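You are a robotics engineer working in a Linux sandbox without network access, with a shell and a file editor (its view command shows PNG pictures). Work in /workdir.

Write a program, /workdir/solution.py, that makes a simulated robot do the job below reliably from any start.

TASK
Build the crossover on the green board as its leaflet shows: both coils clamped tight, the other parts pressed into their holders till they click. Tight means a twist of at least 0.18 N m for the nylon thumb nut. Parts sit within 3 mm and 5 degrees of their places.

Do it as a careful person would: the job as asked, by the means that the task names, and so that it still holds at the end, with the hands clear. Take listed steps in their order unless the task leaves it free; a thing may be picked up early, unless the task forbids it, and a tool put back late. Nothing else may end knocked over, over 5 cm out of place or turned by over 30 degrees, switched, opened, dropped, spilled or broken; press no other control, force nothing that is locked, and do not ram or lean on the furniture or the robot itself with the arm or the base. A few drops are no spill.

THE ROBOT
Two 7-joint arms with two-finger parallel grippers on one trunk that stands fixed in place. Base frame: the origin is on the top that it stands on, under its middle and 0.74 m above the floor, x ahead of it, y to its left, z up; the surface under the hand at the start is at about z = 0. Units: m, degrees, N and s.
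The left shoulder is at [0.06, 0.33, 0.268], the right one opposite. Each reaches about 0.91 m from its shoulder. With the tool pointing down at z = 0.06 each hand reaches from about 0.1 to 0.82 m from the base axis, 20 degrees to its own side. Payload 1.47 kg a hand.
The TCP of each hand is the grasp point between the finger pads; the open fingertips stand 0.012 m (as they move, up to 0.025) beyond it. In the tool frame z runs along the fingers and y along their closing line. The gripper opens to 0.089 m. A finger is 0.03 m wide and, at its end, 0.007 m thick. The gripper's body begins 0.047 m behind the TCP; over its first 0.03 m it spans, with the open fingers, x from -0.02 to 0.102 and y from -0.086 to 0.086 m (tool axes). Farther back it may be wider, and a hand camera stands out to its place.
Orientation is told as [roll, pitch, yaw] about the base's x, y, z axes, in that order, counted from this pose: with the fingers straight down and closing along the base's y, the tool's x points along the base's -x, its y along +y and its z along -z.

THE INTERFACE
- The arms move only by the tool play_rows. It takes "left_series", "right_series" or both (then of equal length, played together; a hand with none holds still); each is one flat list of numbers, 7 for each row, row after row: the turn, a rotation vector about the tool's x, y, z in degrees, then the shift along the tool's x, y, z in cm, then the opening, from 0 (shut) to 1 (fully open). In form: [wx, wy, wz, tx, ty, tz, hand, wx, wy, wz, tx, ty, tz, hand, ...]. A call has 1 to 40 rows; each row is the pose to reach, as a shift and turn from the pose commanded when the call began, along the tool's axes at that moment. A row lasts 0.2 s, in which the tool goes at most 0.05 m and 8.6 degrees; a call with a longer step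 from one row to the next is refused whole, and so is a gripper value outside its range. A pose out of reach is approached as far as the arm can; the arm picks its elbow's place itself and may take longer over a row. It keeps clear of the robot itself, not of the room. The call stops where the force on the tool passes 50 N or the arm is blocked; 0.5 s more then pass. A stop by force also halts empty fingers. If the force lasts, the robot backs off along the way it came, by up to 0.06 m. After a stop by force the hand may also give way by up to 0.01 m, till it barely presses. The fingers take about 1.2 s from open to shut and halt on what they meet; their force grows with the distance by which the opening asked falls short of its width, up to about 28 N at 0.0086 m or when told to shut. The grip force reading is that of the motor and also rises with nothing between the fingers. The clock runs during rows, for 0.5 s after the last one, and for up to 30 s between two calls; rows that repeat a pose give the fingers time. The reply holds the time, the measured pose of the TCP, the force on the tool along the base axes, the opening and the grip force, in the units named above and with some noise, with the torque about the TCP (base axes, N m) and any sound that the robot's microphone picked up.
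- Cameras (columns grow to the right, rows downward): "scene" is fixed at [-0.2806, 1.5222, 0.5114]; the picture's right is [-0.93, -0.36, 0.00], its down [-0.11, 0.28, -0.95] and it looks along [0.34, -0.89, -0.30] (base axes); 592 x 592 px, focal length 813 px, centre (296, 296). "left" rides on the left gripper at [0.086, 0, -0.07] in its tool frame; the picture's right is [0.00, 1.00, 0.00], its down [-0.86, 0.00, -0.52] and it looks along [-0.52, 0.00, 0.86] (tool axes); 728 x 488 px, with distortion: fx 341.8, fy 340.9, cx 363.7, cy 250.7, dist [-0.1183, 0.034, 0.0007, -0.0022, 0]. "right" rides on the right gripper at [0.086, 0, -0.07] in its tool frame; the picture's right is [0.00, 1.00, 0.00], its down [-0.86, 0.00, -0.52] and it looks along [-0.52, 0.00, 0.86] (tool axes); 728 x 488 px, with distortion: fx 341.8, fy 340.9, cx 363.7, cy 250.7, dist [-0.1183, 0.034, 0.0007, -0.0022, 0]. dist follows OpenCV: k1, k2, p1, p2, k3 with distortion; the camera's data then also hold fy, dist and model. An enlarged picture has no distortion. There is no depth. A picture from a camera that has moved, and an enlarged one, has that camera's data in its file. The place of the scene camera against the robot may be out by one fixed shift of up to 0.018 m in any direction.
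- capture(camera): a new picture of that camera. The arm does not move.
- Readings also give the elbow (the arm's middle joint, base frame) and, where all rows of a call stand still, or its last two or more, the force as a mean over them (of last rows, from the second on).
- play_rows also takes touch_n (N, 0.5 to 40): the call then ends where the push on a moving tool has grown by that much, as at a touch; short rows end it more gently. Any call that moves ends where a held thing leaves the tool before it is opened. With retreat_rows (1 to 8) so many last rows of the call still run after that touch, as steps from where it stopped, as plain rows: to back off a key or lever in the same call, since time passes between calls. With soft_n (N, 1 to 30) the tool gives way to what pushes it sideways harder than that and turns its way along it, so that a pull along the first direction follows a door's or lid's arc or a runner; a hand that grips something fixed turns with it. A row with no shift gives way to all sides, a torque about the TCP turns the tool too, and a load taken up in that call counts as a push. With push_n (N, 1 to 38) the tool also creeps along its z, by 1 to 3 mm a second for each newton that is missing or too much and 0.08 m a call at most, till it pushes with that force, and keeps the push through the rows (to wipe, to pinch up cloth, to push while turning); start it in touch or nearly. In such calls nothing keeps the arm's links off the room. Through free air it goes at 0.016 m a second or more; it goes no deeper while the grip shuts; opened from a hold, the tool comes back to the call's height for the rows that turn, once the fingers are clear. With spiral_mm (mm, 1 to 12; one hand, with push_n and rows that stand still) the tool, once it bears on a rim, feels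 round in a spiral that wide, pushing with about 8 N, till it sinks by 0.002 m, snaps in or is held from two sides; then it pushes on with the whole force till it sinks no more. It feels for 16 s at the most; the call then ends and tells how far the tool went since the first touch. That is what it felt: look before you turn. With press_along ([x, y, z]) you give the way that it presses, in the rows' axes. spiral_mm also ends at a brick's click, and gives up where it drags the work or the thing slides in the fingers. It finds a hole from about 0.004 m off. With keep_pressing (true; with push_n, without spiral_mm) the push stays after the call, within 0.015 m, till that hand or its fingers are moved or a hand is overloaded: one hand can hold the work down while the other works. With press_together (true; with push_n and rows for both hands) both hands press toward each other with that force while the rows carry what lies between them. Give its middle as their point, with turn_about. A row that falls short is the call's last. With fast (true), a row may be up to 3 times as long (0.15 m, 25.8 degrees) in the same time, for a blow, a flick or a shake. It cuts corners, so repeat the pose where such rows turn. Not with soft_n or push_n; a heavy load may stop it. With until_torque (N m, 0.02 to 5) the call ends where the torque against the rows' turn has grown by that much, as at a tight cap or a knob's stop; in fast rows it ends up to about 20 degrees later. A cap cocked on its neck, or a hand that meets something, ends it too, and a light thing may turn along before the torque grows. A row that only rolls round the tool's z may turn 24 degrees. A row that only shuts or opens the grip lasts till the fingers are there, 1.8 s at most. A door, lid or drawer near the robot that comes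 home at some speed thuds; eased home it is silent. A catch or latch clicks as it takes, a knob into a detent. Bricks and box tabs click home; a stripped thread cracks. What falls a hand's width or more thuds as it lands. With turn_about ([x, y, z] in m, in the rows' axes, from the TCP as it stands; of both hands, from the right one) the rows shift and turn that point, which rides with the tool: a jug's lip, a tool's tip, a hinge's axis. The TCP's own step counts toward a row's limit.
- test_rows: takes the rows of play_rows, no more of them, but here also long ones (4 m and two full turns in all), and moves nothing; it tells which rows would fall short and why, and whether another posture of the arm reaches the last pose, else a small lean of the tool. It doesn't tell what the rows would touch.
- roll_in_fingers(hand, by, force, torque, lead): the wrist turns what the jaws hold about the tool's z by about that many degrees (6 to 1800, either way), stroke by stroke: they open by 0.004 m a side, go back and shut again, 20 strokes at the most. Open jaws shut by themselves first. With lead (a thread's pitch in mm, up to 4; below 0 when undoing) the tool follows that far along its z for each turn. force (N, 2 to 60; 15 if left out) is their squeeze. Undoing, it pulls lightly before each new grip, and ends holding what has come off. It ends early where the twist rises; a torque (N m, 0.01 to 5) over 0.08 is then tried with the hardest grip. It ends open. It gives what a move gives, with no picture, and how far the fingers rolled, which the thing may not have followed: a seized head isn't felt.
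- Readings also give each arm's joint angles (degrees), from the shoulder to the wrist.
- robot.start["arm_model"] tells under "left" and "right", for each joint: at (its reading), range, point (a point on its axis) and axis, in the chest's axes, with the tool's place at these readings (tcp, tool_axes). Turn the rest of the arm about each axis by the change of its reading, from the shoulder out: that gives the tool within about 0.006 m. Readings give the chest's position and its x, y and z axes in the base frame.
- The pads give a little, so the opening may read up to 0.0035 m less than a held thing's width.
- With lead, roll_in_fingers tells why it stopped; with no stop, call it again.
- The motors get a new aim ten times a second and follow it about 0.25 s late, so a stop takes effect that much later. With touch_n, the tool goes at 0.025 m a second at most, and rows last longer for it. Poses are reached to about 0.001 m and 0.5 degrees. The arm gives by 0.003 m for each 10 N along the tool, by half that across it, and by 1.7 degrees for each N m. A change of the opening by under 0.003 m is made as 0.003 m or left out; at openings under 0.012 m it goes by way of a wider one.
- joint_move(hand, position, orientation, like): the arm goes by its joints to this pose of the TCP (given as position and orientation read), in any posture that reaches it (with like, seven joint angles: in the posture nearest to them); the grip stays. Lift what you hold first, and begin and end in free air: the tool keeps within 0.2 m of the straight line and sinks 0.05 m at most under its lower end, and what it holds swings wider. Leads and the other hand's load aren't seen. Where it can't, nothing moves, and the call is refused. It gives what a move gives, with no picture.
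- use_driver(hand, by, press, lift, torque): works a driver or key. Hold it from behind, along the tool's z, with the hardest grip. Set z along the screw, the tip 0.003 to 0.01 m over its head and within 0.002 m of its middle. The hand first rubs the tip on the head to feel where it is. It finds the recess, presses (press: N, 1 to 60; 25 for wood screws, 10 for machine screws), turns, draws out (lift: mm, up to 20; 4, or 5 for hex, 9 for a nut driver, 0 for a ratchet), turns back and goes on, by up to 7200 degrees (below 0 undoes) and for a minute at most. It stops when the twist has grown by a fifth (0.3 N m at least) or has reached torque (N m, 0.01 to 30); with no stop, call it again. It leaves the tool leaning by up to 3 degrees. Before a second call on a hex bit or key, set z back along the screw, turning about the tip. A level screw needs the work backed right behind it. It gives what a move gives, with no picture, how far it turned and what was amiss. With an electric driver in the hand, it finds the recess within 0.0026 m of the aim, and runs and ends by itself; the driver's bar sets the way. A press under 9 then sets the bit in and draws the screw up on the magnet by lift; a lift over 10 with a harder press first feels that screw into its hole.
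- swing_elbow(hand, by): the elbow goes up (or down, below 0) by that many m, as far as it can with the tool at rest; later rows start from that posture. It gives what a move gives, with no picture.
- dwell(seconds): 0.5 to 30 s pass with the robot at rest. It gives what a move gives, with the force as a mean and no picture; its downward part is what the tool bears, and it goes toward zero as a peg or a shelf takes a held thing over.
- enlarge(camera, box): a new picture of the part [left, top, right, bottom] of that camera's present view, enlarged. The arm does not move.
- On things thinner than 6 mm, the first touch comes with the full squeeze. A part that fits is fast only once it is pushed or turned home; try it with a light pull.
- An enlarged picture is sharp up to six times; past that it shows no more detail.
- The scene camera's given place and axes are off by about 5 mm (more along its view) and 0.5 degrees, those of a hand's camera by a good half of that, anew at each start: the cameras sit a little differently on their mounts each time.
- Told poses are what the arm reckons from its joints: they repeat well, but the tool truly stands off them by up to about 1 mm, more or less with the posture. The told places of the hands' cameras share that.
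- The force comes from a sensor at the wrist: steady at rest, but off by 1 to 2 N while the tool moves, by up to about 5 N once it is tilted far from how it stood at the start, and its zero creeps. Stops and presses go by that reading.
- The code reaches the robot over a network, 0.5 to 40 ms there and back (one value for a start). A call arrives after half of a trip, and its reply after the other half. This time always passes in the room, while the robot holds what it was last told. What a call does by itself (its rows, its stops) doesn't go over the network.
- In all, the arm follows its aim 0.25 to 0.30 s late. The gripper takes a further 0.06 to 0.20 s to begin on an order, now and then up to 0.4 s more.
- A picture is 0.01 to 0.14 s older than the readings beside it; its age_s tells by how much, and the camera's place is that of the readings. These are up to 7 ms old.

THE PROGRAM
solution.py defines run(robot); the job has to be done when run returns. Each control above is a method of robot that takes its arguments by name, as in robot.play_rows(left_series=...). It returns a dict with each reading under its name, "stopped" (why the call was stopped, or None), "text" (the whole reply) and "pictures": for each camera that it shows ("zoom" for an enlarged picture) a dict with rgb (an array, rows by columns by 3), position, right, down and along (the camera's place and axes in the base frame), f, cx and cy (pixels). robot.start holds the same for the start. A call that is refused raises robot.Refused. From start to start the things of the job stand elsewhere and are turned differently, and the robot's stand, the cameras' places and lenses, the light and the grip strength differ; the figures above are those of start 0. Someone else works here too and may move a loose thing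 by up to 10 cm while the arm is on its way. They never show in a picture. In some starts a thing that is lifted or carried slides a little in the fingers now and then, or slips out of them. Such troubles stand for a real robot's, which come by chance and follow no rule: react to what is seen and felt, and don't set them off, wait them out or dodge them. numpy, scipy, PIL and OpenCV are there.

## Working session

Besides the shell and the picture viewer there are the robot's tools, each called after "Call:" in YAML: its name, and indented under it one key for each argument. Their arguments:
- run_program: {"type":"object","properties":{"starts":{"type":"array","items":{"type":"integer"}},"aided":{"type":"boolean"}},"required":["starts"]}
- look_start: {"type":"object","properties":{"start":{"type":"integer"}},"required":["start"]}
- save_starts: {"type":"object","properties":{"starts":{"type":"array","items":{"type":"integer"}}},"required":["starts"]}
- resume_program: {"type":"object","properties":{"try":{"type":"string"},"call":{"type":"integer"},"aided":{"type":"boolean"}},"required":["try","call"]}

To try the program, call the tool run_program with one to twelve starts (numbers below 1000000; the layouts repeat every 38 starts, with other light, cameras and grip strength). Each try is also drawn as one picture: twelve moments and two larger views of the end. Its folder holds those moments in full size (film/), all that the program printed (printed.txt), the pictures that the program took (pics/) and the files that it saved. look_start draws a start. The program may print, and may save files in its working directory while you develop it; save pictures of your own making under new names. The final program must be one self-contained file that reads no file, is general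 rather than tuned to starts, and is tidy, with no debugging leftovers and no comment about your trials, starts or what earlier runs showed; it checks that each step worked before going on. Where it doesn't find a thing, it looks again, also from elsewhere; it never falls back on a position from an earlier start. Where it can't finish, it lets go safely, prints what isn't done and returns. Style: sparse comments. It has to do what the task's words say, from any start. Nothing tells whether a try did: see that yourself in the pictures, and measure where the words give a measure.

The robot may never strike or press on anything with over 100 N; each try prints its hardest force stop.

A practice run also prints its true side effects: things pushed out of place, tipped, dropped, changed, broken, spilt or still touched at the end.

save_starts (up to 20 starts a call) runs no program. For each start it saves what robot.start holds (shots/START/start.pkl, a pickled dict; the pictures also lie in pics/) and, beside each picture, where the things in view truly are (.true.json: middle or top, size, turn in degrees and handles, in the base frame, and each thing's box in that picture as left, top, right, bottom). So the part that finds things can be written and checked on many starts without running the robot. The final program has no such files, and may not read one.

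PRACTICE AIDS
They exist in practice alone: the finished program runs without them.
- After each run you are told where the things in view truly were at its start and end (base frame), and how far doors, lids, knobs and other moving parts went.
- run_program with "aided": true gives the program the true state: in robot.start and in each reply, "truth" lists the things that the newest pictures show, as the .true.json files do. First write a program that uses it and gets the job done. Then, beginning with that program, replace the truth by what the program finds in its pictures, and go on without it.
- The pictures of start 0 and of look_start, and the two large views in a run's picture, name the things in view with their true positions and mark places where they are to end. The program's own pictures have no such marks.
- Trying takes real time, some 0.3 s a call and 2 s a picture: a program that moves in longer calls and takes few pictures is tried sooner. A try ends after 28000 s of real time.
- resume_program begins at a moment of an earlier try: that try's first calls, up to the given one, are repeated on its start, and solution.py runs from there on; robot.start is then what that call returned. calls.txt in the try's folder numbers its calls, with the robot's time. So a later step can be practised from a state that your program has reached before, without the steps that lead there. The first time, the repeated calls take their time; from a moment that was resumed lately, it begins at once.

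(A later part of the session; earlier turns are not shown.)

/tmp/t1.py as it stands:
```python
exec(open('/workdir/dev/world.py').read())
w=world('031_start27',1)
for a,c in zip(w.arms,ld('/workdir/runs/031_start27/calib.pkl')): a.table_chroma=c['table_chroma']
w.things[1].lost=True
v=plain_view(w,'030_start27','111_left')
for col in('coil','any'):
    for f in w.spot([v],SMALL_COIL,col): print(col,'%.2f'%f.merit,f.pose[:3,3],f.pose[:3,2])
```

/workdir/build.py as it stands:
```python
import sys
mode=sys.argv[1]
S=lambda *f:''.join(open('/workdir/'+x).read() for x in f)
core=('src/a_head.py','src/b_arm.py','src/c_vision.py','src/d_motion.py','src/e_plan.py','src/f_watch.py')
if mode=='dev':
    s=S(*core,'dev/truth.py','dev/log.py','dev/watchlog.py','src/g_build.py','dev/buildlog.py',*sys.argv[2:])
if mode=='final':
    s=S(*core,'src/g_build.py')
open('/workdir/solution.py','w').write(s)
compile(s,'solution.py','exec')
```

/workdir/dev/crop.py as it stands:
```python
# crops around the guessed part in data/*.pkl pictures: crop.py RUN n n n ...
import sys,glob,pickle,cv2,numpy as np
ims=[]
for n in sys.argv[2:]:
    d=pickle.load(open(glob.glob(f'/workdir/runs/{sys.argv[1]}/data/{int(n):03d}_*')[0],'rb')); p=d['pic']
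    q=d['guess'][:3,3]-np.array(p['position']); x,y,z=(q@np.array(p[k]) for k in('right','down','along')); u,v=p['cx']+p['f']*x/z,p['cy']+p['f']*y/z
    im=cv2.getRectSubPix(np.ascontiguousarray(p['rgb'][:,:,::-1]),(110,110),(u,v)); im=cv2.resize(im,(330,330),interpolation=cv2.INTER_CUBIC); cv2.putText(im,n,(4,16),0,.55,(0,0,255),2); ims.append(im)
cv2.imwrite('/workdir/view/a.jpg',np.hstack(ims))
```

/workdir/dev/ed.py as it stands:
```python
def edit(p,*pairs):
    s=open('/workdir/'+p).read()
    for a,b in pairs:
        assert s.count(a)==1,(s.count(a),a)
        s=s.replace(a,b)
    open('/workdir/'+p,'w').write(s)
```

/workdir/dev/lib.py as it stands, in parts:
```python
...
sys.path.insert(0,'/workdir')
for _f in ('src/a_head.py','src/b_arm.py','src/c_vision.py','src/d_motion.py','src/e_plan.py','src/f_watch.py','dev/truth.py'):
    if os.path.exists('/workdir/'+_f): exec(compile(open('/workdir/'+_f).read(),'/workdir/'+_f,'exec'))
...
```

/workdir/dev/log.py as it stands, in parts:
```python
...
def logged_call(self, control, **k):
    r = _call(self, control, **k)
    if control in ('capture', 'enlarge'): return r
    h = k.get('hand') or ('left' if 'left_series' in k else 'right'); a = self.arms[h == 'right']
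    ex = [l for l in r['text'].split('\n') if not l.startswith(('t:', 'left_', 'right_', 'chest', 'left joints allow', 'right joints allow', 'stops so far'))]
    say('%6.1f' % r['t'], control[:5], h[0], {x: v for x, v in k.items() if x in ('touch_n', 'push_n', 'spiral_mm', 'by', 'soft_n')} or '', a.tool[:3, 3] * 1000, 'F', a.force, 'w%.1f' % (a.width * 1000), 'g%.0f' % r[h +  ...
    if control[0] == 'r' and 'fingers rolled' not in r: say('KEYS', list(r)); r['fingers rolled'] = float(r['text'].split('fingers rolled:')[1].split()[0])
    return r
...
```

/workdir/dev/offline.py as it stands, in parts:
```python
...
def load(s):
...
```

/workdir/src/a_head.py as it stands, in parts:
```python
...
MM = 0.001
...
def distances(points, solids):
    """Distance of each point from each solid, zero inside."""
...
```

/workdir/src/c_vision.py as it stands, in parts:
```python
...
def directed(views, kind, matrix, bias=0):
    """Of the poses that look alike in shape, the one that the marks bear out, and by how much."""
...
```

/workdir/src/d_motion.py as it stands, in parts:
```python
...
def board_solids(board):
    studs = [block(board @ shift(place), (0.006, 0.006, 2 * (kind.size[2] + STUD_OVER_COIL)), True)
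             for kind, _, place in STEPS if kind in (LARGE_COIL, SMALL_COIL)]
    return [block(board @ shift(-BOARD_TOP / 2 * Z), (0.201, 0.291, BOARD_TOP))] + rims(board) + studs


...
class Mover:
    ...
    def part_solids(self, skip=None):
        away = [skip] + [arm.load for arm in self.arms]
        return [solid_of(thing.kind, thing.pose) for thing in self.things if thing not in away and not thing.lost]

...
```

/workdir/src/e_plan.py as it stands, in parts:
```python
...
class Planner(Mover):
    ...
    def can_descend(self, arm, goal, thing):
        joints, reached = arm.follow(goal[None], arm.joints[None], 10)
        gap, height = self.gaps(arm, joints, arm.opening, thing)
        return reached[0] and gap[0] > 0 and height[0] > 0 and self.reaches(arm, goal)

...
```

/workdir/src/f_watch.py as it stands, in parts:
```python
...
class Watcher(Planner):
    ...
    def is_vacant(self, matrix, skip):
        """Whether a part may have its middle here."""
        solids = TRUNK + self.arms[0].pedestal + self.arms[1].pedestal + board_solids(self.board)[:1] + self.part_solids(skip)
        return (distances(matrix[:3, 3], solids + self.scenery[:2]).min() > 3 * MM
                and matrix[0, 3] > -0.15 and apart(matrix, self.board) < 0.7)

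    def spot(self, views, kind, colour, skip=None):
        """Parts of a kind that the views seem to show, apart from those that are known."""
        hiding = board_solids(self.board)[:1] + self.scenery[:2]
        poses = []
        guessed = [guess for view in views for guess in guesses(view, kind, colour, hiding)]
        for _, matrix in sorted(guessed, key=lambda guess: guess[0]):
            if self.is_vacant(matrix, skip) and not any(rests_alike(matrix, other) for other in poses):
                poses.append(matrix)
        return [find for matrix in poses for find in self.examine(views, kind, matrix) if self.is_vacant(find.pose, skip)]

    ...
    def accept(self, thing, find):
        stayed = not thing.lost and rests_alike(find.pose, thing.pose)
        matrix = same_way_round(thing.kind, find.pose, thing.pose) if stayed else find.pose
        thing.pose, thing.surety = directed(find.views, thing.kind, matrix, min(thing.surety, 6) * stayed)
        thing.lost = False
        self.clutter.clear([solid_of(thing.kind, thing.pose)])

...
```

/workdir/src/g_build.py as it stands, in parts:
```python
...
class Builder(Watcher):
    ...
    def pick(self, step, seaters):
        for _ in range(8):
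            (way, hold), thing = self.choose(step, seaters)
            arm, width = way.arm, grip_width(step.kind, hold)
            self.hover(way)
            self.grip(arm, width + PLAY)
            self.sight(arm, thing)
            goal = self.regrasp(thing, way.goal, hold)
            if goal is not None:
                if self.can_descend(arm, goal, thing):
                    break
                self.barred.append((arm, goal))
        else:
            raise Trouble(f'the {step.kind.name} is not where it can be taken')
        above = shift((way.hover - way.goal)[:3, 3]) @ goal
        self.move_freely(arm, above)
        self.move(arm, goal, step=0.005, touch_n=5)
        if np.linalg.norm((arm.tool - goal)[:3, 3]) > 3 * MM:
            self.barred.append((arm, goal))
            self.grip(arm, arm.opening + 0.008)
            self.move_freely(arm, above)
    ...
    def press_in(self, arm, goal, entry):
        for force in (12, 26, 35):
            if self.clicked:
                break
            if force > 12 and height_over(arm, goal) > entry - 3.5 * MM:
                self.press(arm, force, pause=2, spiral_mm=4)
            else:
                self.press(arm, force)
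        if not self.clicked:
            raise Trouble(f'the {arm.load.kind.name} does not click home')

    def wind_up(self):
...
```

```bash
cd /workdir && cat > /tmp/e1.py <<'E'
import sys; sys.path.insert(0,'/workdir')
from dev.ed import edit
edit('src/f_watch.py',
("""        return (distances(matrix[:3, 3], solids + self.scenery[:2]).min() > 3 * MM
""","""        return (distances(np.minimum(matrix[:3, 3], (1, 1, 5 * MM)), solids + self.scenery[:2]).min() > 4 * MM
"""),
("""        hiding = board_solids(self.board)[:1] + self.scenery[:2]
        poses = []""","""        hiding = board_solids(self.board)[:1] + self.scenery[:2] + self.part_solids(skip)
        poses = []"""),
("""        thing.pose, thing.surety = directed(find.views, thing.kind, matrix, min(thing.surety, 6) * stayed)
        thing.lost = False
""","""        thing.pose, surety = directed(find.views, thing.kind, matrix, min(thing.surety, 15) * stayed)
        thing.surety, thing.lost = surety / len(find.views), False
"""))
edit('src/g_build.py',
("""        for _ in range(8):
            (way, hold)""","""        for attempt in range(8):
            (way, hold)"""),
("""            if goal is not None:
                if self.can_descend(arm, goal, thing):
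                    break
                self.barred.append((arm, goal))
""","""            if goal is not None and self.can_descend(arm, goal, thing):
                break
            if goal is not None or attempt > 1:
                self.barred.append((arm, way.goal if goal is None else goal))
"""),
("""        if not self.clicked:
            raise Trouble""","""        if not self.clicked:
            arm.load.surety = 0
            raise Trouble"""))
E
python3 /tmp/e1.py && python3 /tmp/t1.py; grep -B8 -A3 "PRINT.*slipped" runs/031_start77/log.txt | grep -v "   pic" | sed 's/  */ /g' | cut -c1-190; cat dev/replay.py | tail -22
```

```text
coil 0.64 [0.38 0.2  0.01] [0. 0. 1.]
coil 0.19 [0.384 0.2   0.022] [0.999 0.05  0.   ]
any 0.64 [0.38 0.2  0.01] [0. 0. 1.]
any 0.18 [0.386 0.201 0.022] [0.919 0.395 0.   ]
 94.1 joint r [412.6 196.5 110.9] F [ 0.1 -0.5 0. ] w88.8 g0 [55, 39, 1, 82, -1, 60, -93] 
 95.2 play_ r [412.6 196.5 111.1] F [ 0.5 -0.1 -0.1] w72.0 g0 
 accept large coil merit 0.73 sure inf err [-0.2 0.6 0. ] dz0 dy0 tilt 0/0 
 96.3 play_ r [411.6 196.4 111.1] F [ 0.2 0.2 -0.1] w72.0 g0 
 100.4 play_ r {'touch_n': 5} [411.8 196.8 26.1] F [ 0.2 -0.4 0.2] w72.0 g0 
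 102.3 play_ r [411.9 196.8 26.4] F [-0.2 -0.1 0.4] w58.0 g28 
 103.9 play_ r [412.1 196.4 110.7] F [0.3 0.1 0. ] w13.1 g1 stopped in row 3 (right hand): the held thing left the tool; the commanded pose is now the measured one
PRINT L1: the large coil slipped out of the right hand
 SEARCH large coil [412.2 196.4 98.6]
 105.5 joint r [525.5 -66.7 254.3] F [ 0.6 -0.4 0.4] w0.0 g17 [31, 13, 1, 96, -6, 73, -83] 
 107.9 joint r [ 239.3 -540. 399.9] F [ 0.3 -0.2 0. ] w0.0 g17 [-50, -37, 0, 121, 0, 96, -60] 
--
 963.9 play_ l {'touch_n': 5} [193.1 221.2 30.3] F [0.3 0. 0.6] w37.5 g0 
 965.2 play_ l [193. 221.3 30.2] F [0.3 0.1 0.8] w22.1 g28 
 966.4 play_ l [194.3 210.1 114.4] F [0.7 0.3 0.1] w22.1 g28 
 held q0.48 slid [ 0.2 0.3 -0.5] rot [0. 0. 0.] 
 inhand black capacitor err [ 0.3 0.2 -0.6] dz162 dy0 tilt 90/90 board [0. 0.]
 969.8 joint l [132.9 49.5 114.3] F [0.2 0.2 0.8] w0.0 g23 [65, -20, 2, 157, 18, 51, 54] heard: thud | stopped (left hand): the held thing left the tool; the commanded pose is now the measur
 970.5 play_ l [132.9 49.5 114.3] F [0.2 0.1 0.7] w0.0 g23 
PRINT C2: the black capacitor slipped out of the left hand
 SEARCH black capacitor [131.5 49.2 95.4]
 972.0 joint l [131.6 49. 199.5] F [0.3 0.1 0.8] w0.0 g23 [73, -35, 3, 153, 2, 62, 74] 
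 973.9 play_ l [131.7 49.2 199.6] F [0.1 0.4 1. ] w88.8 g0 
exec(open('/workdir/dev/lib.py').read())
import resource
def rss(): return resource.getrusage(resource.RUSAGE_SELF).ru_maxrss//1024
def tagged(run,*tags): return [f for f in sorted(glob.glob(f'/workdir/runs/{run}/data/*.pkl')) if f[:-4].split('_')[-1] in tags]
class Replay(Watcher):
    def move(self,*a,**k): pass
    def look_round(self,swing=0): return [self.mk(f) for f in tagged(self.run,'survey')] if not swing else []
    def mk(self,f):
        v=view_of(ld(f),self.arms); self.truth+=v.d['truth'] or []; del v.d; return v
    def look_at_board(self,arm,yaw):
        if yaw!=90: return []
        return [v for v in map(self.mk,tagged(self.run,'board')) if v.arm is arm]
def replay(run):
    w=Replay(types.SimpleNamespace(start=ld(f'/workdir/runs/{run}/start.pkl'))); w.run=run; w.truth=[]; w.survey(); return w
if __name__=='__main__':
    print('base',rss())
    for run in sys.argv[1:]:
        t0=time.process_time(); w=replay(run); out=[]
        for t in w.things:
            T=min([x for x in w.truth if kind_of(x) is t.kind],key=lambda x:np.linalg.norm(t.pose[:3,3]-x['centre']),default=None)
            out.append('LOST' if t.lost else '%.1f/%.0f'%(1000*np.linalg.norm(t.pose[:3,3]-T['centre']),t.surety) if T else '?')
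        print(run,'cpu %.0f rss %d'%(time.process_time()-t0,rss()),w.board[:2,3]*1000,' '.join(out),flush=True)
```

```bash
cd /workdir && grep -h -E "SEARCH|FOUND" runs/031_start77/log.txt | cut -c1-230; python3 dev/replay.py 031_start{27,76,77,78,79,80,81,82} 029_start35; for s in 27 76 77 78 79 80 81; do echo "== $s"; grep -E "BIGERR|SLID|END|LOST" runs/031_start$s/log.txt | cut -c1-150; done; grep -h "roll_" runs/031_start76/log.txt | cut -c1-330
```

```text
   SEARCH large coil [412.2 196.4  98.6]
   FOUND [413.9 199.4  14. ] err [-0.1 -0.6  0. ] dz0 dy0 tilt 0/0 {'name': 'large coil', 'centre': [0.414, 0.2, 0.014], 'size': [0.058, 0.058, 0.028], 'yaw': 66.0, 'tilt': 0, 'foot_top_z': [0.0, 0.028]}
   SEARCH black capacitor [131.5  49.2  95.4]
   FOUND [116.2  48.4  11. ] err [-0.8 -0.6  0. ] dz178 dy0 tilt 90/90 {'name': 'round capacitor', 'centre': [0.117, 0.049, 0.011], 'size': [0.022, 0.022, 0.036], 'yaw': 91.0, 'tilt': 90, 'foot_top_z': [-0.001, 0.023]}
base 84
031_start27 cpu 17 rss 262 [ 299.652 -129.546] 0.3/inf 0.6/inf 0.2/inf 0.4/inf 1.0/4 0.5/4 0.7/1 1.0/1 1.4/7 0.6/2 1.7/1 0.7/1
031_start76 cpu 17 rss 271 [250.472 220.073] 0.7/inf 0.8/inf 0.9/inf 0.7/inf 0.2/0 1.1/6 0.5/2 1.2/1 0.7/4 1.1/4 0.3/1 0.1/2
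031_start77 cpu 17 rss 273 [299.889 -30.293] 0.5/inf 0.2/inf 0.4/inf 0.4/inf 0.5/6 0.3/5 0.7/3 0.4/1 1.0/6 0.4/3 0.2/2 0.2/2
031_start78 cpu 17 rss 275 [ 299.88  -131.037] 0.4/inf 0.8/inf 0.8/inf 0.4/inf 0.2/5 1.2/5 0.4/1 0.9/3 0.7/6 0.6/4 1.1/2 0.5/2
031_start79 cpu 17 rss 275 [ 299.794 -229.953] 0.4/inf 0.6/inf 0.3/inf 1.2/inf 1.8/5 0.8/3 1.2/2 0.8/1 0.9/3 0.3/5 1.3/1 0.5/2
031_start80 cpu 18 rss 275 [299.533 -29.399] 0.6/inf 0.1/inf 0.8/inf 0.9/inf 1.1/6 0.5/7 0.5/2 1.2/2 0.5/5 0.9/3 0.9/3 0.9/1
031_start81 cpu 18 rss 275 [ 300.455 -129.748] 0.7/inf 0.4/inf 0.7/inf 0.6/inf 0.7/8 0.8/4 0.6/2 0.3/1 0.8/6 0.5/2 0.9/2 1.3/2
031_start82 cpu 18 rss 275 [300.064 -30.574] 0.1/inf 0.4/inf 0.8/inf 0.4/inf 0.4/3 0.5/3 0.4/2 0.4/2 0.5/4 0.3/3 0.2/2 0.2/1
029_start35 cpu 19 rss 275 [299.733 270.455] 0.3/inf 0.9/inf 0.9/inf 1.2/inf 1.1/3 0.5/4 1.0/1 0.2/1 0.4/6 0.7/3 0.3/0 0.3/3
== 27
   held q0.48 slid [-2.9  0.3  2.3] rot [0. 0. 0.] SLID
END cpu 68
== 76
END cpu 53
== 77
END cpu 59
== 78
END cpu 52
== 79
END cpu 60
== 80
END cpu 63
== 81
END cpu 56
 234.9 roll_ l {'by': 1800} [283.7 300.4  78.5] F [0.2 0.4 0. ] w38.7 g0  fingers rolled: 1210.0 | strokes: 7
 297.0 roll_ l {'by': 1800} [284.1 300.8  75.9] F [0.2 0.4 0.1] w38.5 g0  fingers rolled: 950.0 | strokes: 6
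 318.6 roll_ l {'by': 1800} [284.9 300.2  76.4] F [0.2 0.2 0.1] w38.5 g0  fingers rolled: 10.0 | strokes: 2 | stopped: the twist at the wrist rose to the torque asked for
 405.0 roll_ l {'by': 1800} [292.  132.5  70.9] F [ 0.5  0.3 -0.2] w38.0 g0  fingers rolled: 930.0 | strokes: 6
 466.8 roll_ l {'by': 1800} [291.5 132.5  68.2] F [ 0.2  0.4 -0.1] w38.0 g0  fingers rolled: 900.0 | strokes: 6
 503.3 roll_ l {'by': 1800} [290.6 131.9  66.7] F [ 0.4  0.4 -0.3] w38.0 g0  fingers rolled: 309.0 | strokes: 4 | stopped: the twist at the wrist rose to the torque asked for
```

```bash
cd /workdir && python3 build.py dev && python3 dev/undefined.py
```

```text
undefined [] []
unused ['leaflet_of']
```

Call:
run_program:
  starts: [82,83,84,86,88,91,92,93]
  aided: true

```text
start 82: the program ran to its end; ended at 1055 s after 449 calls; force stops 0; side effects: none; picture: runs/032_start82/film.png
truly, at the start (base frame, m): large coil middle [0.43, 0.245, 0.014], turned -61.0 degrees; small coil middle [0.212, -0.316, 0.01], turned 28.0 degrees; nylon thumb nut middle [0.186, -0.231, 0.008], turned 142.0 degrees; nylon thumb nut middle [0.291, 0.323, 0.008], turned -44.0 degrees; ceramic resistor middle [0.258, 0.203, 0.007], turned -80.0 degrees; ceramic resistor middle [0.431, -0.078, 0.006], turned -54.0 degrees; terminal plug middle [0.436, -0.184, 0.007], turned -50.0 degrees; terminal plug middle [0.09, 0.036, 0.007], turned 18.0 degrees; film capacitor middle [0.086, -0.036, 0.011], turned -24.0 degrees; film capacitor middle [0.143, -0.129, 0.008], turned -91.0 degrees; round capacitor middle [0.426, 0.036, 0.015], turned 96.0 degrees; round capacitor middle [0.072, 0.217, 0.011], turned 3.0 degrees; crossover board middle [0.3, -0.03, 0.035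], turned -90.0 degrees; crossover leaflet middle [0.615, -0.119, 0.133], turned -94.0 degrees
truly, at the end (base frame, m): large coil middle [0.336, 0.05, 0.035], turned -114.0 degrees; small coil middle [0.342, -0.118, 0.031], turned 177.0 degrees; nylon thumb nut middle [0.342, -0.118, 0.049], turned 127.0 degrees; nylon thumb nut middle [0.335, 0.05, 0.057], turned -145.0 degrees; ceramic resistor middle [0.292, -0.038, 0.031], turned 90.0 degrees; ceramic resistor middle [0.248, -0.038, 0.03], turned 90.0 degrees; terminal plug middle [0.236, 0.059, 0.032], turned 90.0 degrees; terminal plug middle [0.244, -0.118, 0.032], turned 90.0 degrees; film capacitor middle [0.274, 0.048, 0.037], turned 90.0 degrees; film capacitor middle [0.288, -0.116, 0.034], turned 90.0 degrees; round capacitor middle [0.346, -0.018, 0.044], turned -30.0 degrees; round capacitor middle [0.346, -0.066, 0.039], turned 32.0 degrees; window brace middle [0.239, -0.485, 0.047], turned -90.0 degrees; window brace middle [0.291, -0.485, 0.047], turned -90.0 degrees; brace rack middle [0.265, -0.485, 0.014], turned -90.0 degrees; felt pad middle [0.38, -0.535, 0.01], turned 90.0 degrees
L2: the fingers did not close on the thumb nut

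start 83: the program ran to its end; ended at 1035 s after 417 calls; force stops 0; side effects: none; picture: runs/032_start83/film.png
truly, at the start (base frame, m): large coil middle [0.101, 0.065, 0.014], turned 145.0 degrees; small coil middle [0.213, -0.451, 0.01], turned 87.0 degrees; nylon thumb nut middle [0.331, -0.395, 0.008], turned -131.0 degrees; nylon thumb nut middle [0.349, 0.145, 0.008], turned -54.0 degrees; ceramic resistor middle [0.382, 0.066, 0.007], turned 131.0 degrees; ceramic resistor middle [0.456, -0.338, 0.006], turned 124.0 degrees; terminal plug middle [0.262, -0.387, 0.007], turned -95.0 degrees; terminal plug middle [0.293, 0.191, 0.007], turned -127.0 degrees; film capacitor middle [0.421, -0.199, 0.011], turned 75.0 degrees; film capacitor middle [0.323, 0.027, 0.008], turned -102.0 degrees; round capacitor middle [0.362, -0.463, 0.015], turned -86.0 degrees; round capacitor middle [0.265, 0.082, 0.011], turned 119.0 degrees; crossover leaflet middle [0.605, -0.123, 0.133], turned -89.0 degrees; crossover board middle [0.3, -0.18, 0.035], turned -90.0 degrees; felt pad middle [0.385, -0.59, 0.01], turned 90.0 degrees; window brace middle [0.291, -0.635, 0.047], turned -90.0 degrees
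truly, at the end (base frame, m): large coil middle [0.335, -0.1, 0.035], turned 130.0 degrees; small coil middle [0.342, -0.268, 0.031], turned 136.0 degrees; nylon thumb nut middle [0.335, -0.1, 0.057], turned -131.0 degrees; nylon thumb nut middle [0.342, -0.268, 0.049], turned -168.0 degrees; ceramic resistor middle [0.292, -0.188, 0.031], turned 90.0 degrees; ceramic resistor middle [0.248, -0.188, 0.03], turned 90.0 degrees; terminal plug middle [0.236, -0.092, 0.032], turned 90.0 degrees; terminal plug middle [0.244, -0.268, 0.032], turned 91.0 degrees; film capacitor middle [0.274, -0.102, 0.037], turned 90.0 degrees; film capacitor middle [0.288, -0.266, 0.034], turned 90.0 degrees; round capacitor middle [0.346, -0.167, 0.044], turned -53.0 degrees; round capacitor middle [0.346, -0.216, 0.039], turned -16.0 degrees; window brace middle [0.239, -0.635, 0.047], turned -90.0 degrees; window brace middle [0.291, -0.635, 0.047], turned -90.0 degrees; brace rack middle [0.265, -0.635, 0.014], turned -90.0 degrees; felt pad middle [0.385, -0.59, 0.01], turned 90.0 degrees
C1: the blue capacitor does not click home
C1: the blue capacitor does not click home

start 84: the program ran to its end; ended at 1010 s after 401 calls; force stops 0; side effects: none; picture: runs/032_start84/film.png
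truly, at the start (base frame, m): large coil middle [0.309, 0.071, 0.014], turned -83.0 degrees; small coil middle [0.198, -0.308, 0.01], turned -71.0 degrees; nylon thumb nut middle [0.163, -0.224, 0.008], turned 41.0 degrees; nylon thumb nut middle [0.185, 0.217, 0.008], turned 1.0 degrees; ceramic resistor middle [0.472, 0.17, 0.007], turned 66.0 degrees; ceramic resistor middle [0.396, -0.397, 0.006], turned -175.0 degrees; terminal plug middle [0.433, -0.147, 0.007], turned -110.0 degrees; terminal plug middle [0.421, -0.058, 0.007], turned 153.0 degrees; film capacitor middle [0.279, -0.441, 0.011], turned -39.0 degrees; film capacitor middle [0.129, -0.11, 0.008], turned -118.0 degrees; round capacitor middle [0.434, -0.239, 0.015], turned -42.0 degrees; round capacitor middle [0.196, 0.069, 0.011], turned 123.0 degrees; crossover board middle [0.3, -0.13, 0.035], turned -90.0 degrees; crossover leaflet middle [0.597, -0.179, 0.133], turned -89.0 degrees
truly, at the end (base frame, m): large coil middle [0.335, -0.05, 0.035], turned -87.0 degrees; small coil middle [0.342, -0.218, 0.031], turned -173.0 degrees; nylon thumb nut middle [0.335, -0.05, 0.057], turned -148.0 degrees; nylon thumb nut middle [0.342, -0.218, 0.049], turned 27.0 degrees; ceramic resistor middle [0.292, -0.138, 0.031], turned 90.0 degrees; ceramic resistor middle [0.248, -0.138, 0.03], turned 90.0 degrees; terminal plug middle [0.236, -0.042, 0.032], turned 90.0 degrees; terminal plug middle [0.244, -0.218, 0.032], turned 90.0 degrees; film capacitor middle [0.274, -0.052, 0.037], turned 90.0 degrees; film capacitor middle [0.288, -0.216, 0.034], turned 90.0 degrees; round capacitor middle [0.346, -0.118, 0.044], turned 20.0 degrees; round capacitor middle [0.346, -0.166, 0.039], turned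 0.0 degrees; window brace middle [0.239, -0.585, 0.047], turned -90.0 degrees; window brace middle [0.291, -0.585, 0.047], turned -90.0 degrees; brace rack middle [0.265, -0.585, 0.014], turned -90.0 degrees; felt pad middle [0.385, -0.54, 0.01], turned 90.0 degrees

start 86: the program ran to its end; ended at 1091 s after 477 calls; force stops 0; side effects: none; picture: runs/032_start86/film.png
truly, at the start (base frame, m): large coil middle [0.116, 0.182, 0.014], turned -160.0 degrees; small coil middle [0.399, -0.242, 0.01], turned 175.0 degrees; nylon thumb nut middle [0.221, -0.284, 0.008], turned -55.0 degrees; nylon thumb nut middle [0.099, 0.103, 0.008], turned 109.0 degrees; ceramic resistor middle [0.287, 0.238, 0.007], turned 45.0 degrees; ceramic resistor middle [0.413, -0.335, 0.006], turned -102.0 degrees; terminal plug middle [0.234, -0.397, 0.007], turned -171.0 degrees; terminal plug middle [0.503, 0.258, 0.007], turned -75.0 degrees; film capacitor middle [0.302, -0.289, 0.011], turned 44.0 degrees; film capacitor middle [0.485, 0.157, 0.008], turned 120.0 degrees; round capacitor middle [0.223, -0.229, 0.015], turned 83.0 degrees; round capacitor middle [0.196, 0.198, 0.011], turned -3.0 degrees; crossover leaflet middle [0.588, -0.116, 0.133], turned -87.0 degrees; crossover board middle [0.3, -0.03, 0.035], turned -90.0 degrees; felt pad middle [0.385, -0.44, 0.01], turned 90.0 degrees; window brace middle [0.291, -0.485, 0.047], turned -90.0 degrees
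truly, at the end (base frame, m): small coil middle [0.342, -0.119, 0.031], turned -152.0 degrees; nylon thumb nut middle [0.342, -0.118, 0.049], turned -105.0 degrees; ceramic resistor middle [0.248, -0.038, 0.03], turned 90.0 degrees; terminal plug middle [0.244, -0.118, 0.032], turned 90.0 degrees; film capacitor middle [0.288, -0.116, 0.034], turned 90.0 degrees; round capacitor middle [0.345, -0.066, 0.039], turned 34.0 degrees; window brace middle [0.239, -0.485, 0.047], turned -90.0 degrees; window brace middle [0.291, -0.485, 0.047], turned -90.0 degrees; brace rack middle [0.265, -0.485, 0.014], turned -90.0 degrees; felt pad middle [0.38, -0.535, 0.01], turned 90.0 degrees; small speaker cabinet middle [0.28, -0.76, 0.05], turned -90.0 degrees; felt pad middle [0.385, -0.44, 0.01], turned 90.0 degrees
L2: the fingers did not close on the thumb nut
L2: the thumb nut is not where it can be taken

start 88: the program ran to its end; ended at 1008 s after 396 calls; force stops 0; side effects: none; picture: runs/032_start88/film.png
truly, at the start (base frame, m): large coil middle [0.055, 0.196, 0.014], turned -165.0 degrees; nylon thumb nut middle [0.341, -0.296, 0.008], turned -86.0 degrees; nylon thumb nut middle [0.343, 0.04, 0.008], turned 134.0 degrees; ceramic resistor middle [0.449, 0.222, 0.007], turned -16.0 degrees; ceramic resistor middle [0.437, -0.2, 0.006], turned 69.0 degrees; terminal plug middle [0.406, -0.453, 0.007], turned -103.0 degrees; terminal plug middle [0.219, 0.058, 0.007], turned 89.0 degrees; film capacitor middle [0.057, -0.18, 0.011], turned -89.0 degrees; film capacitor middle [0.167, -0.213, 0.008], turned 71.0 degrees; round capacitor middle [0.32, -0.376, 0.015], turned -119.0 degrees; round capacitor middle [0.286, 0.098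, 0.011], turned 10.0 degrees; felt pad middle [0.385, -0.54, 0.01], turned 90.0 degrees; felt pad middle [0.465, -0.595, 0.01], turned 90.0 degrees; crossover leaflet middle [0.6, -0.01, 0.133], turned -92.0 degrees; felt pad middle [0.38, -0.635, 0.01], turned 90.0 degrees; crossover board middle [0.3, -0.13, 0.035], turned -90.0 degrees
truly, at the end (base frame, m): large coil middle [0.334, -0.05, 0.035], turned -126.0 degrees; small coil middle [0.341, -0.218, 0.031], turned 164.0 degrees; nylon thumb nut middle [0.335, -0.05, 0.057], turned -26.0 degrees; nylon thumb nut middle [0.342, -0.218, 0.049], turned 59.0 degrees; ceramic resistor middle [0.292, -0.138, 0.031], turned 90.0 degrees; ceramic resistor middle [0.248, -0.138, 0.03], turned 90.0 degrees; terminal plug middle [0.244, -0.218, 0.032], turned 90.0 degrees; terminal plug middle [0.236, -0.042, 0.032], turned 90.0 degrees; film capacitor middle [0.274, -0.052, 0.037], turned 90.0 degrees; film capacitor middle [0.288, -0.216, 0.034], turned 90.0 degrees; round capacitor middle [0.346, -0.118, 0.044], turned -40.0 degrees; round capacitor middle [0.346, -0.166, 0.039], turned -19.0 degrees; window brace middle [0.239, -0.585, 0.047], turned -90.0 degrees; window brace middle [0.291, -0.585, 0.047], turned -90.0 degrees; brace rack middle [0.265, -0.585, 0.014], turned -90.0 degrees; driver cover middle [0.29, 0.625, 0.022], turned -90.0 degrees
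L2: the coil does not go over its stud

start 91: the program ran to its end; ended at 937 s after 349 calls; force stops 0; side effects: none; picture: runs/032_start91/film.png
truly, at the start (base frame, m): large coil middle [0.333, 0.378, 0.014], turned -90.0 degrees; small coil middle [0.446, -0.215, 0.01], turned -84.0 degrees; nylon thumb nut middle [0.442, -0.125, 0.008], turned 92.0 degrees; nylon thumb nut middle [0.209, 0.161, 0.008], turned -58.0 degrees; ceramic resistor middle [0.399, 0.267, 0.007], turned -144.0 degrees; ceramic resistor middle [0.359, -0.274, 0.006], turned 124.0 degrees; terminal plug middle [0.416, -0.329, 0.007], turned 11.0 degrees; terminal plug middle [0.263, 0.3, 0.007], turned -148.0 degrees; film capacitor middle [0.105, -0.003, 0.011], turned -71.0 degrees; film capacitor middle [0.158, -0.064, 0.008], turned 6.0 degrees; round capacitor middle [0.498, -0.283, 0.015], turned -161.0 degrees; round capacitor middle [0.43, 0.348, 0.011], turned -48.0 degrees; crossover leaflet middle [0.599, -0.013, 0.133], turned -86.0 degrees; crossover board middle [0.3, -0.03, 0.035], turned -90.0 degrees; felt pad middle [0.385, -0.44, 0.01], turned 90.0 degrees; window brace middle [0.291, -0.485, 0.047], turned -90.0 degrees
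truly, at the end (base frame, m): small coil middle [0.342, -0.117, 0.031], turned -128.0 degrees; nylon thumb nut middle [0.342, -0.118, 0.049], turned -75.0 degrees; ceramic resistor middle [0.292, -0.038, 0.031], turned 90.0 degrees; ceramic resistor middle [0.248, -0.038, 0.03], turned 90.0 degrees; terminal plug middle [0.244, -0.118, 0.032], turned 90.0 degrees; terminal plug middle [0.236, 0.058, 0.032], turned 90.0 degrees; film capacitor middle [0.274, 0.048, 0.037], turned 90.0 degrees; film capacitor middle [0.288, -0.116, 0.034], turned 90.0 degrees; round capacitor middle [0.346, -0.018, 0.044], turned -40.0 degrees; round capacitor middle [0.346, -0.066, 0.039], turned 21.0 degrees; window brace middle [0.239, -0.485, 0.047], turned -90.0 degrees; window brace middle [0.291, -0.485, 0.047], turned -90.0 degrees; brace rack middle [0.265, -0.485, 0.014], turned -90.0 degrees; felt pad middle [0.38, -0.535, 0.01], turned 90.0 degrees; small speaker cabinet middle [0.28, -0.76, 0.05], turned -90.0 degrees; felt pad middle [0.385, -0.44, 0.01], turned 90.0 degrees

start 92: the program ran to its end; ended at 1050 s after 429 calls; force stops 0; side effects: none; picture: runs/032_start92/film.png
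truly, at the start (base frame, m): large coil middle [0.551, 0.377, 0.014], turned -61.0 degrees; small coil middle [0.413, -0.236, 0.01], turned 116.0 degrees; nylon thumb nut middle [0.115, -0.037, 0.008], turned -76.0 degrees; nylon thumb nut middle [0.341, 0.22, 0.008], turned 130.0 degrees; ceramic resistor middle [0.1, -0.108, 0.006], turned -145.0 degrees; terminal plug middle [0.418, 0.009, 0.007], turned -58.0 degrees; terminal plug middle [0.174, 0.018, 0.007], turned -6.0 degrees; film capacitor middle [0.223, -0.221, 0.011], turned 106.0 degrees; film capacitor middle [0.093, 0.156, 0.008], turned 62.0 degrees; round capacitor middle [0.53, -0.2, 0.015], turned 110.0 degrees; round capacitor middle [0.242, 0.184, 0.011], turned 54.0 degrees; crossover leaflet middle [0.585, 0.084, 0.133], turned -84.0 degrees; crossover board middle [0.3, 0.02, 0.035], turned -90.0 degrees
truly, at the end (base frame, m): large coil middle [0.335, 0.1, 0.035], turned -95.0 degrees; small coil middle [0.342, -0.068, 0.031], turned 72.0 degrees; nylon thumb nut middle [0.342, -0.068, 0.049], turned -45.0 degrees; nylon thumb nut middle [0.335, 0.1, 0.057], turned 95.0 degrees; ceramic resistor middle [0.292, 0.012, 0.031], turned 90.0 degrees; ceramic resistor middle [0.248, 0.012, 0.03], turned 90.0 degrees; terminal plug middle [0.236, 0.108, 0.032], turned 90.0 degrees; terminal plug middle [0.244, -0.068, 0.032], turned 90.0 degrees; film capacitor middle [0.274, 0.098, 0.037], turned 90.0 degrees; film capacitor middle [0.288, -0.066, 0.034], turned 90.0 degrees; round capacitor middle [0.346, 0.032, 0.044], turned -40.0 degrees; round capacitor middle [0.346, -0.016, 0.039], turned -4.0 degrees; window brace middle [0.239, -0.435, 0.047], turned -90.0 degrees; window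 brace middle [0.291, -0.435, 0.047], turned -90.0 degrees; small speaker cabinet middle [0.28, -0.71, 0.05], turned -90.0 degrees; brace rack middle [0.265, -0.435, 0.014], turned -90.0 degrees

start 93: the program ran to its end; ended at 1208 s after 541 calls; force stops 0; side effects: none; picture: runs/032_start93/film.png
truly, at the start (base frame, m): large coil middle [0.297, 0.176, 0.014], turned 43.0 degrees; small coil middle [0.408, -0.277, 0.01], turned -155.0 degrees; nylon thumb nut middle [0.271, -0.436, 0.008], turned -36.0 degrees; nylon thumb nut middle [0.016, 0.131, 0.008], turned 147.0 degrees; ceramic resistor middle [0.431, 0.142, 0.007], turned 65.0 degrees; ceramic resistor middle [0.182, -0.326, 0.006], turned 40.0 degrees; terminal plug middle [0.14, -0.049, 0.007], turned 118.0 degrees; terminal plug middle [0.207, 0.143, 0.007], turned 0.0 degrees; film capacitor middle [0.065, -0.115, 0.011], turned 149.0 degrees; film capacitor middle [0.493, 0.255, 0.008], turned -169.0 degrees; round capacitor middle [0.35, -0.394, 0.015], turned 115.0 degrees; round capacitor middle [0.07, 0.124, 0.011], turned -84.0 degrees; crossover board middle [0.3, -0.08, 0.035], turned -90.0 degrees; crossover leaflet middle [0.596, -0.021, 0.133], turned -81.0 degrees
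truly, at the end (base frame, m): large coil middle [0.335, 0.001, 0.035], turned 56.0 degrees; small coil middle [0.342, -0.168, 0.031], turned -166.0 degrees; nylon thumb nut middle [0.335, 0.0, 0.057], turned -48.0 degrees; nylon thumb nut middle [0.342, -0.168, 0.049], turned 104.0 degrees; ceramic resistor middle [0.292, -0.088, 0.031], turned 90.0 degrees; ceramic resistor middle [0.248, -0.088, 0.03], turned 90.0 degrees; terminal plug middle [0.236, 0.008, 0.032], turned 90.0 degrees; terminal plug middle [0.244, -0.168, 0.032], turned 90.0 degrees; film capacitor middle [0.274, -0.002, 0.037], turned 90.0 degrees; film capacitor middle [0.288, -0.166, 0.034], turned 90.0 degrees; round capacitor middle [0.346, -0.068, 0.044], turned -41.0 degrees; round capacitor middle [0.346, -0.116, 0.039], turned 31.0 degrees; window brace middle [0.239, -0.535, 0.047], turned -90.0 degrees; window brace middle [0.291, -0.535, 0.047], turned -90.0 degrees; brace rack middle [0.265, -0.535, 0.014], turned -90.0 degrees; felt pad middle [0.38, -0.585, 0.01], turned 90.0 degrees
L1: the thumb nut has slid in the fingers
L2: the thumb nut has slid in the fingers
R2: the hand met something on its way down
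IN: the fingers did not close on the plug
OUT: the plug has slid in the fingers
C3: the red capacitor slipped out of the right hand
```

```bash
cd /workdir; cat > seg.sh <<'E'
#!/bin/bash
# seg.sh run 'STEP a' 'STEP b'
awk "/$2/,/$3/" runs/$1/log.txt | sed 's/: the force on the tool changed.*/ T/;s/  */ /g;s/stopped in row/stop/' | cut -c1-${W:-165}
E
chmod +x seg.sh; ./seg.sh 032_start83 'STEP C1' 'STEP C2' | grep -v "joint" | head -60; ./seg.sh 032_start88 'STEP L2 small' 'STEP L1 thumb' | grep -v joint | tail -32
```

```text
STEP C1 blue capacitor cpu 48
 835.8 play_ r [ 372.3 -463.2 111. ] F [ 0.5 -0.2 0.5] w44.2 g0 
 pic 52 sight
 accept blue capacitor merit 0.79 sure 4 err [-0.6 0.2 0. ] dz4 dy0 tilt 90/90 
 836.9 play_ r [ 373.4 -461.2 111.2] F [ 0.6 -0.3 0.3] w44.2 g0 
 840.9 play_ r {'touch_n': 5} [ 373.3 -460.9 26.4] F [ 0.5 -0.2 0.5] w44.2 g0 
 842.2 play_ r [ 373.4 -461. 26.6] F [ 0.6 -0.5 0.6] w29.4 g28 
 843.4 play_ r [ 372.8 -461.1 111.9] F [ 0.6 -0.4 -0.1] w29.4 g28 
 848.8 play_ l [239.8 539.8 400.1] F [-1.6 -1.2 0.3] w42.9 g0 
 pic 53 offer
 pic 54 offer
 held q0.55 slid [-0.6 -0.1 0.6] rot [0. 0. 0.] 
 held q0.29 slid [-0.9 -0.7 -0.1] rot [0. 0. 0.] 
 offer blue capacitor err [-2.1 -0.3 0.3] dz180 dy0 tilt 0/180 sure 6
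 856.0 play_ l [281.1 -71.2 288. ] F [-1.5 -0.9 0.1] w42.9 g0 
 858.5 play_ l {'touch_n': 4} [281.1 -71.4 240.6] F [-1.2 -1.1 0.1] w42.9 g0 
 859.9 play_ l [281.1 -71.5 240.7] F [-1.2 -1.2 0.3] w30.1 g28 
 861.0 play_ r [286. -82.2 198.4] F [-1.1 0.4 1.6] w43.2 g0 
 862.0 play_ r [ 315.6 -134.7 198.3] F [-1.1 0.3 1.4] w43.2 g0 
 pic 55 seat
 held q0.41 slid [0.3 0.6 2. ] rot [0. 0. 0.] 
 inhand blue capacitor err [-0.2 0.6 -0.5] dz180 dy0 tilt 0/180 board [0.2 1.2]
 867.4 play_ l [ 346.3 -169.3 96.2] F [-1.4 -1.2 -0.1] w30.1 g28 
 870.5 play_ l {'touch_n': 4} [ 345.7 -168.5 76.2] F [-1.2 -1. 0.7] w30.1 g28 stop 12 (left hand) T
 872.3 play_ l {'push_n': 12} [ 345.8 -168.7 76.2] F [-3.1 2.8 14.1] w30.1 g28 
 874.0 play_ l {'push_n': 26} [ 345.7 -169. 70.7] F [-5.1 3.5 23.4] w30.1 g28 
 875.8 play_ l {'push_n': 35} [ 345.4 -169. 54.6] F [-2.6 -1.1 26.2] w30.1 g28 
 876.9 play_ l [ 341.9 -162.5 140. ] F [-1.5 -0.7 -0.2] w29.4 g28 
PRINT C1: the blue capacitor does not click home
 pic 56 seat
 held q0.21 slid [-6.8 -0.4 -6. ] rot [ 0.4 -10.3 -0. ] SLID
 inhand blue capacitor err [-5.9 0.6 14.3] dz170 dy0 tilt 10/180 BIGERR board [-0.4 1.1]
 879.4 play_ l [ 345.7 -169.1 91. ] F [-1.3 -1. 0.1] w29.4 g28 
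 882.4 play_ l {'touch_n': 4} [ 344.1 -168.9 67.2] F [-1.4 -0.9 0. ] w29.4 g28 
 884.1 play_ l {'push_n': 12} [ 344.6 -168.9 61.7] F [-3.2 2.6 13. ] w29.4 g28 
 885.9 play_ l {'push_n': 26} [ 346.4 -167.3 56.5] F [-3. 7.8 25.7] w29.4 g27 
 887.6 play_ l {'push_n': 35} [ 346.3 -167.6 56. ] F [-5.1 10.6 38.3] w29.4 g28 
 888.7 play_ l [ 341.1 -163.7 130. ] F [-1.6 -1. 0. ] w29.4 g28 
PRINT C1: the blue capacitor does not click home
 pic 57 held
 held q0.23 slid [ -0.7 -0.2 -10. ] rot [2.4 6.2 0.5] SLID
 inhand blue capacitor err [-2.5 -0.3 8.2] dz157 dy0 tilt 7/151 BIGERR board [0. 0.]
 895.6 play_ l [374.9 76.2 69.1] F [-1.4 -1. 0.2] w29.4 g28 
 898.9 play_ l {'touch_n': 3} [375.6 76.3 34.4] F [-1.6 -0.6 0.8] w29.4 g28 stop 14 (left hand) T
 900.1 play_ l [375.6 76.3 34.3] F [-1.2 -0.8 0.1] w43.5 g0 
 901.2 play_ l [377.9 76.2 123.8] F [-2. -1.2 -0.2] w43.5 g0 
 903.4 play_ l [379.9 79.7 126. ] F [-1.4 -1. -0.3] w43.5 g0 
 pic 58 sight
 accept blue capacitor merit 0.79 sure 29 err [-0.5 0.2 0. ] dz0 dy0 tilt 180/180 MOVED 14
 908.6 play_ l [390.6 65.1 112.8] F [-1.6 -1.2 1.2] w43.5 g0 
 pic 59 sight
 accept blue capacitor merit 0.92 sure 13 err [-0.8 -0.2 0. ] dz0 dy0 tilt 180/180 
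 909.7 play_ l [389.4 64.6 112.9] F [-1.5 -1.2 1.3] w43.5 g0 
 913.9 play_ l {'touch_n': 5} [371.4 73. 30.4] F [-1.2 -1. 0.9] w43.5 g0 
 915.2 play_ l [371.1 73.2 30. ] F [-1.4 -1.2 1.1] w30.1 g28 
 916.3 play_ l [389.8 65.2 113.8] F [-1.4 -1. 0.6] w30.1 g28 
 pic 60 held
 held q0.67 slid [-0.1 0.5 0.5] rot [0. 0. 0.] 
 inhand blue capacitor err [-1. -0.3 0.5] dz0 dy0 tilt 180/180 board [0. 0.]
 922.5 play_ l [383.9 73.3 55.6] F [-1. -2.3 2.3] w30.1 g28 
STEP L2 small coil cpu 28
 148.2 play_ r [ 157.5 -437.7 114.2] F [-0.2 -0.1 -0.1] w58.0 g0 head pan, tilt: [-15.4, 67.3]
 pic 22 sight
 accept small coil merit 0.66 sure inf err [ 0.1 -0.2 0. ] dz0 dy0 tilt 0/0 
 149.3 play_ r [ 158.4 -438.1 114.3] F [ 0. -0.2 0. ] w58.0 g0 head pan, tilt: [-15.4, 67.3]
 153.3 play_ r {'touch_n': 5} [ 158.4 -438.2 28.8] F [-0.1 0. -0.4] w58.0 g0 head pan, tilt: [-15.4, 67.3]
 155.3 play_ r [ 158.4 -438.3 28.9] F [-0.3 -0.3 0.1] w43.2 g27 head pan, tilt: [-15.4, 67.3]
 156.5 play_ r [ 157.5 -438.6 114.1] F [ 0. 0. -1.7] w43.2 g27 head pan, tilt: [-15.4, 67.3]
 pic 23 seat
 held q0.50 slid [-1.4 -0.1 2.6] rot [0. 0. 0.] 
 inhand small coil err [ 2.6 -0.3 -3.3] dz0 dy0 tilt 0/1 BIGERR board [-1.2 -0. ]
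 165.6 play_ r [ 340.7 -216.6 93.7] F [-0.1 -0.3 -1.2] w43.2 g28 head pan, tilt: [-15.4, 67.3]
 167.7 play_ r {'touch_n': 4} [ 340.5 -216.3 83.3] F [-0.7 1. -0.4] w43.2 g27 head pan, tilt: [-15.4, 67.3] | stop 8 (right hand) T
 171.2 play_ r {'push_n': 9, 'spiral_mm': 4} [ 339.7 -214.9 55.2] F [-0.1 -0.5 0.6] w43.2 g28 the right tool went since the first touch: [-0.0008, 0.0007, -0.0278] |
 172.4 play_ r {'touch_n': 9} [ 339.8 -214.9 55.1] F [-0.5 -0.5 0.9] w43.2 g27 head pan, tilt: [-15.4, 67.3] | stop 2 (right hand) T
 173.5 play_ r [ 338.8 -215.3 136.9] F [-0.2 0. -1.5] w43.2 g27 head pan, tilt: [-15.4, 67.3]
PRINT L2: the coil does not go over its stud
 pic 24 seat
 held q0.48 slid [-1. -0. 0.6] rot [0. 0. 0.] 
 inhand small coil err [ 2.3 0.2 -2.7] dz0 dy0 tilt 0/1 BIGERR board [0.3 0. ]
 176.1 play_ r [ 340.1 -216.1 94.2] F [ 0.4 -0.2 -1.1] w43.2 g27 head pan, tilt: [-15.4, 67.3]
 178.2 play_ r {'touch_n': 4} [ 340.1 -215.7 81.9] F [-0.4 0.1 -1. ] w43.2 g27 head pan, tilt: [-15.4, 67.3] | stop 8 (right hand) T
 187.0 play_ r {'push_n': 9, 'spiral_mm': 4} [ 337.4 -214.3 54.6] F [ 0.3 -0.8 0.8] w43.2 g27 the right tool went since the first touch: [-0.0028, 0.0007, -0.0005] |
 188.2 play_ r {'touch_n': 9} [ 337.5 -214.1 54.6] F [-0.2 -0.1 0.5] w43.2 g27 head pan, tilt: [-15.4, 67.3] | stop 2 (right hand) T
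 189.4 play_ r [ 337.5 -214.1 54.5] F [ 0.2 -0.3 0. ] w50.8 g0 head pan, tilt: [-15.4, 67.3]
 190.6 play_ r [ 337.7 -214.1 138.8] F [ 0. 0.2 -0.4] w50.8 g0 head pan, tilt: [-15.4, 67.3]
STEP L1 thumb nut cpu 30
```

```bash
cd /workdir && sed -i 's/(110,110)/(int(os.environ.get("S",110)),)*2/; s/^import sys,/import os,sys,/' dev/crop.py && S=190 python3 dev/crop.py 032_start83 52 53 54 55; sed -i "s/'stops so far'))/'stops so far', 'head pan'))/" dev/log.py
```

```text
(no output)
```

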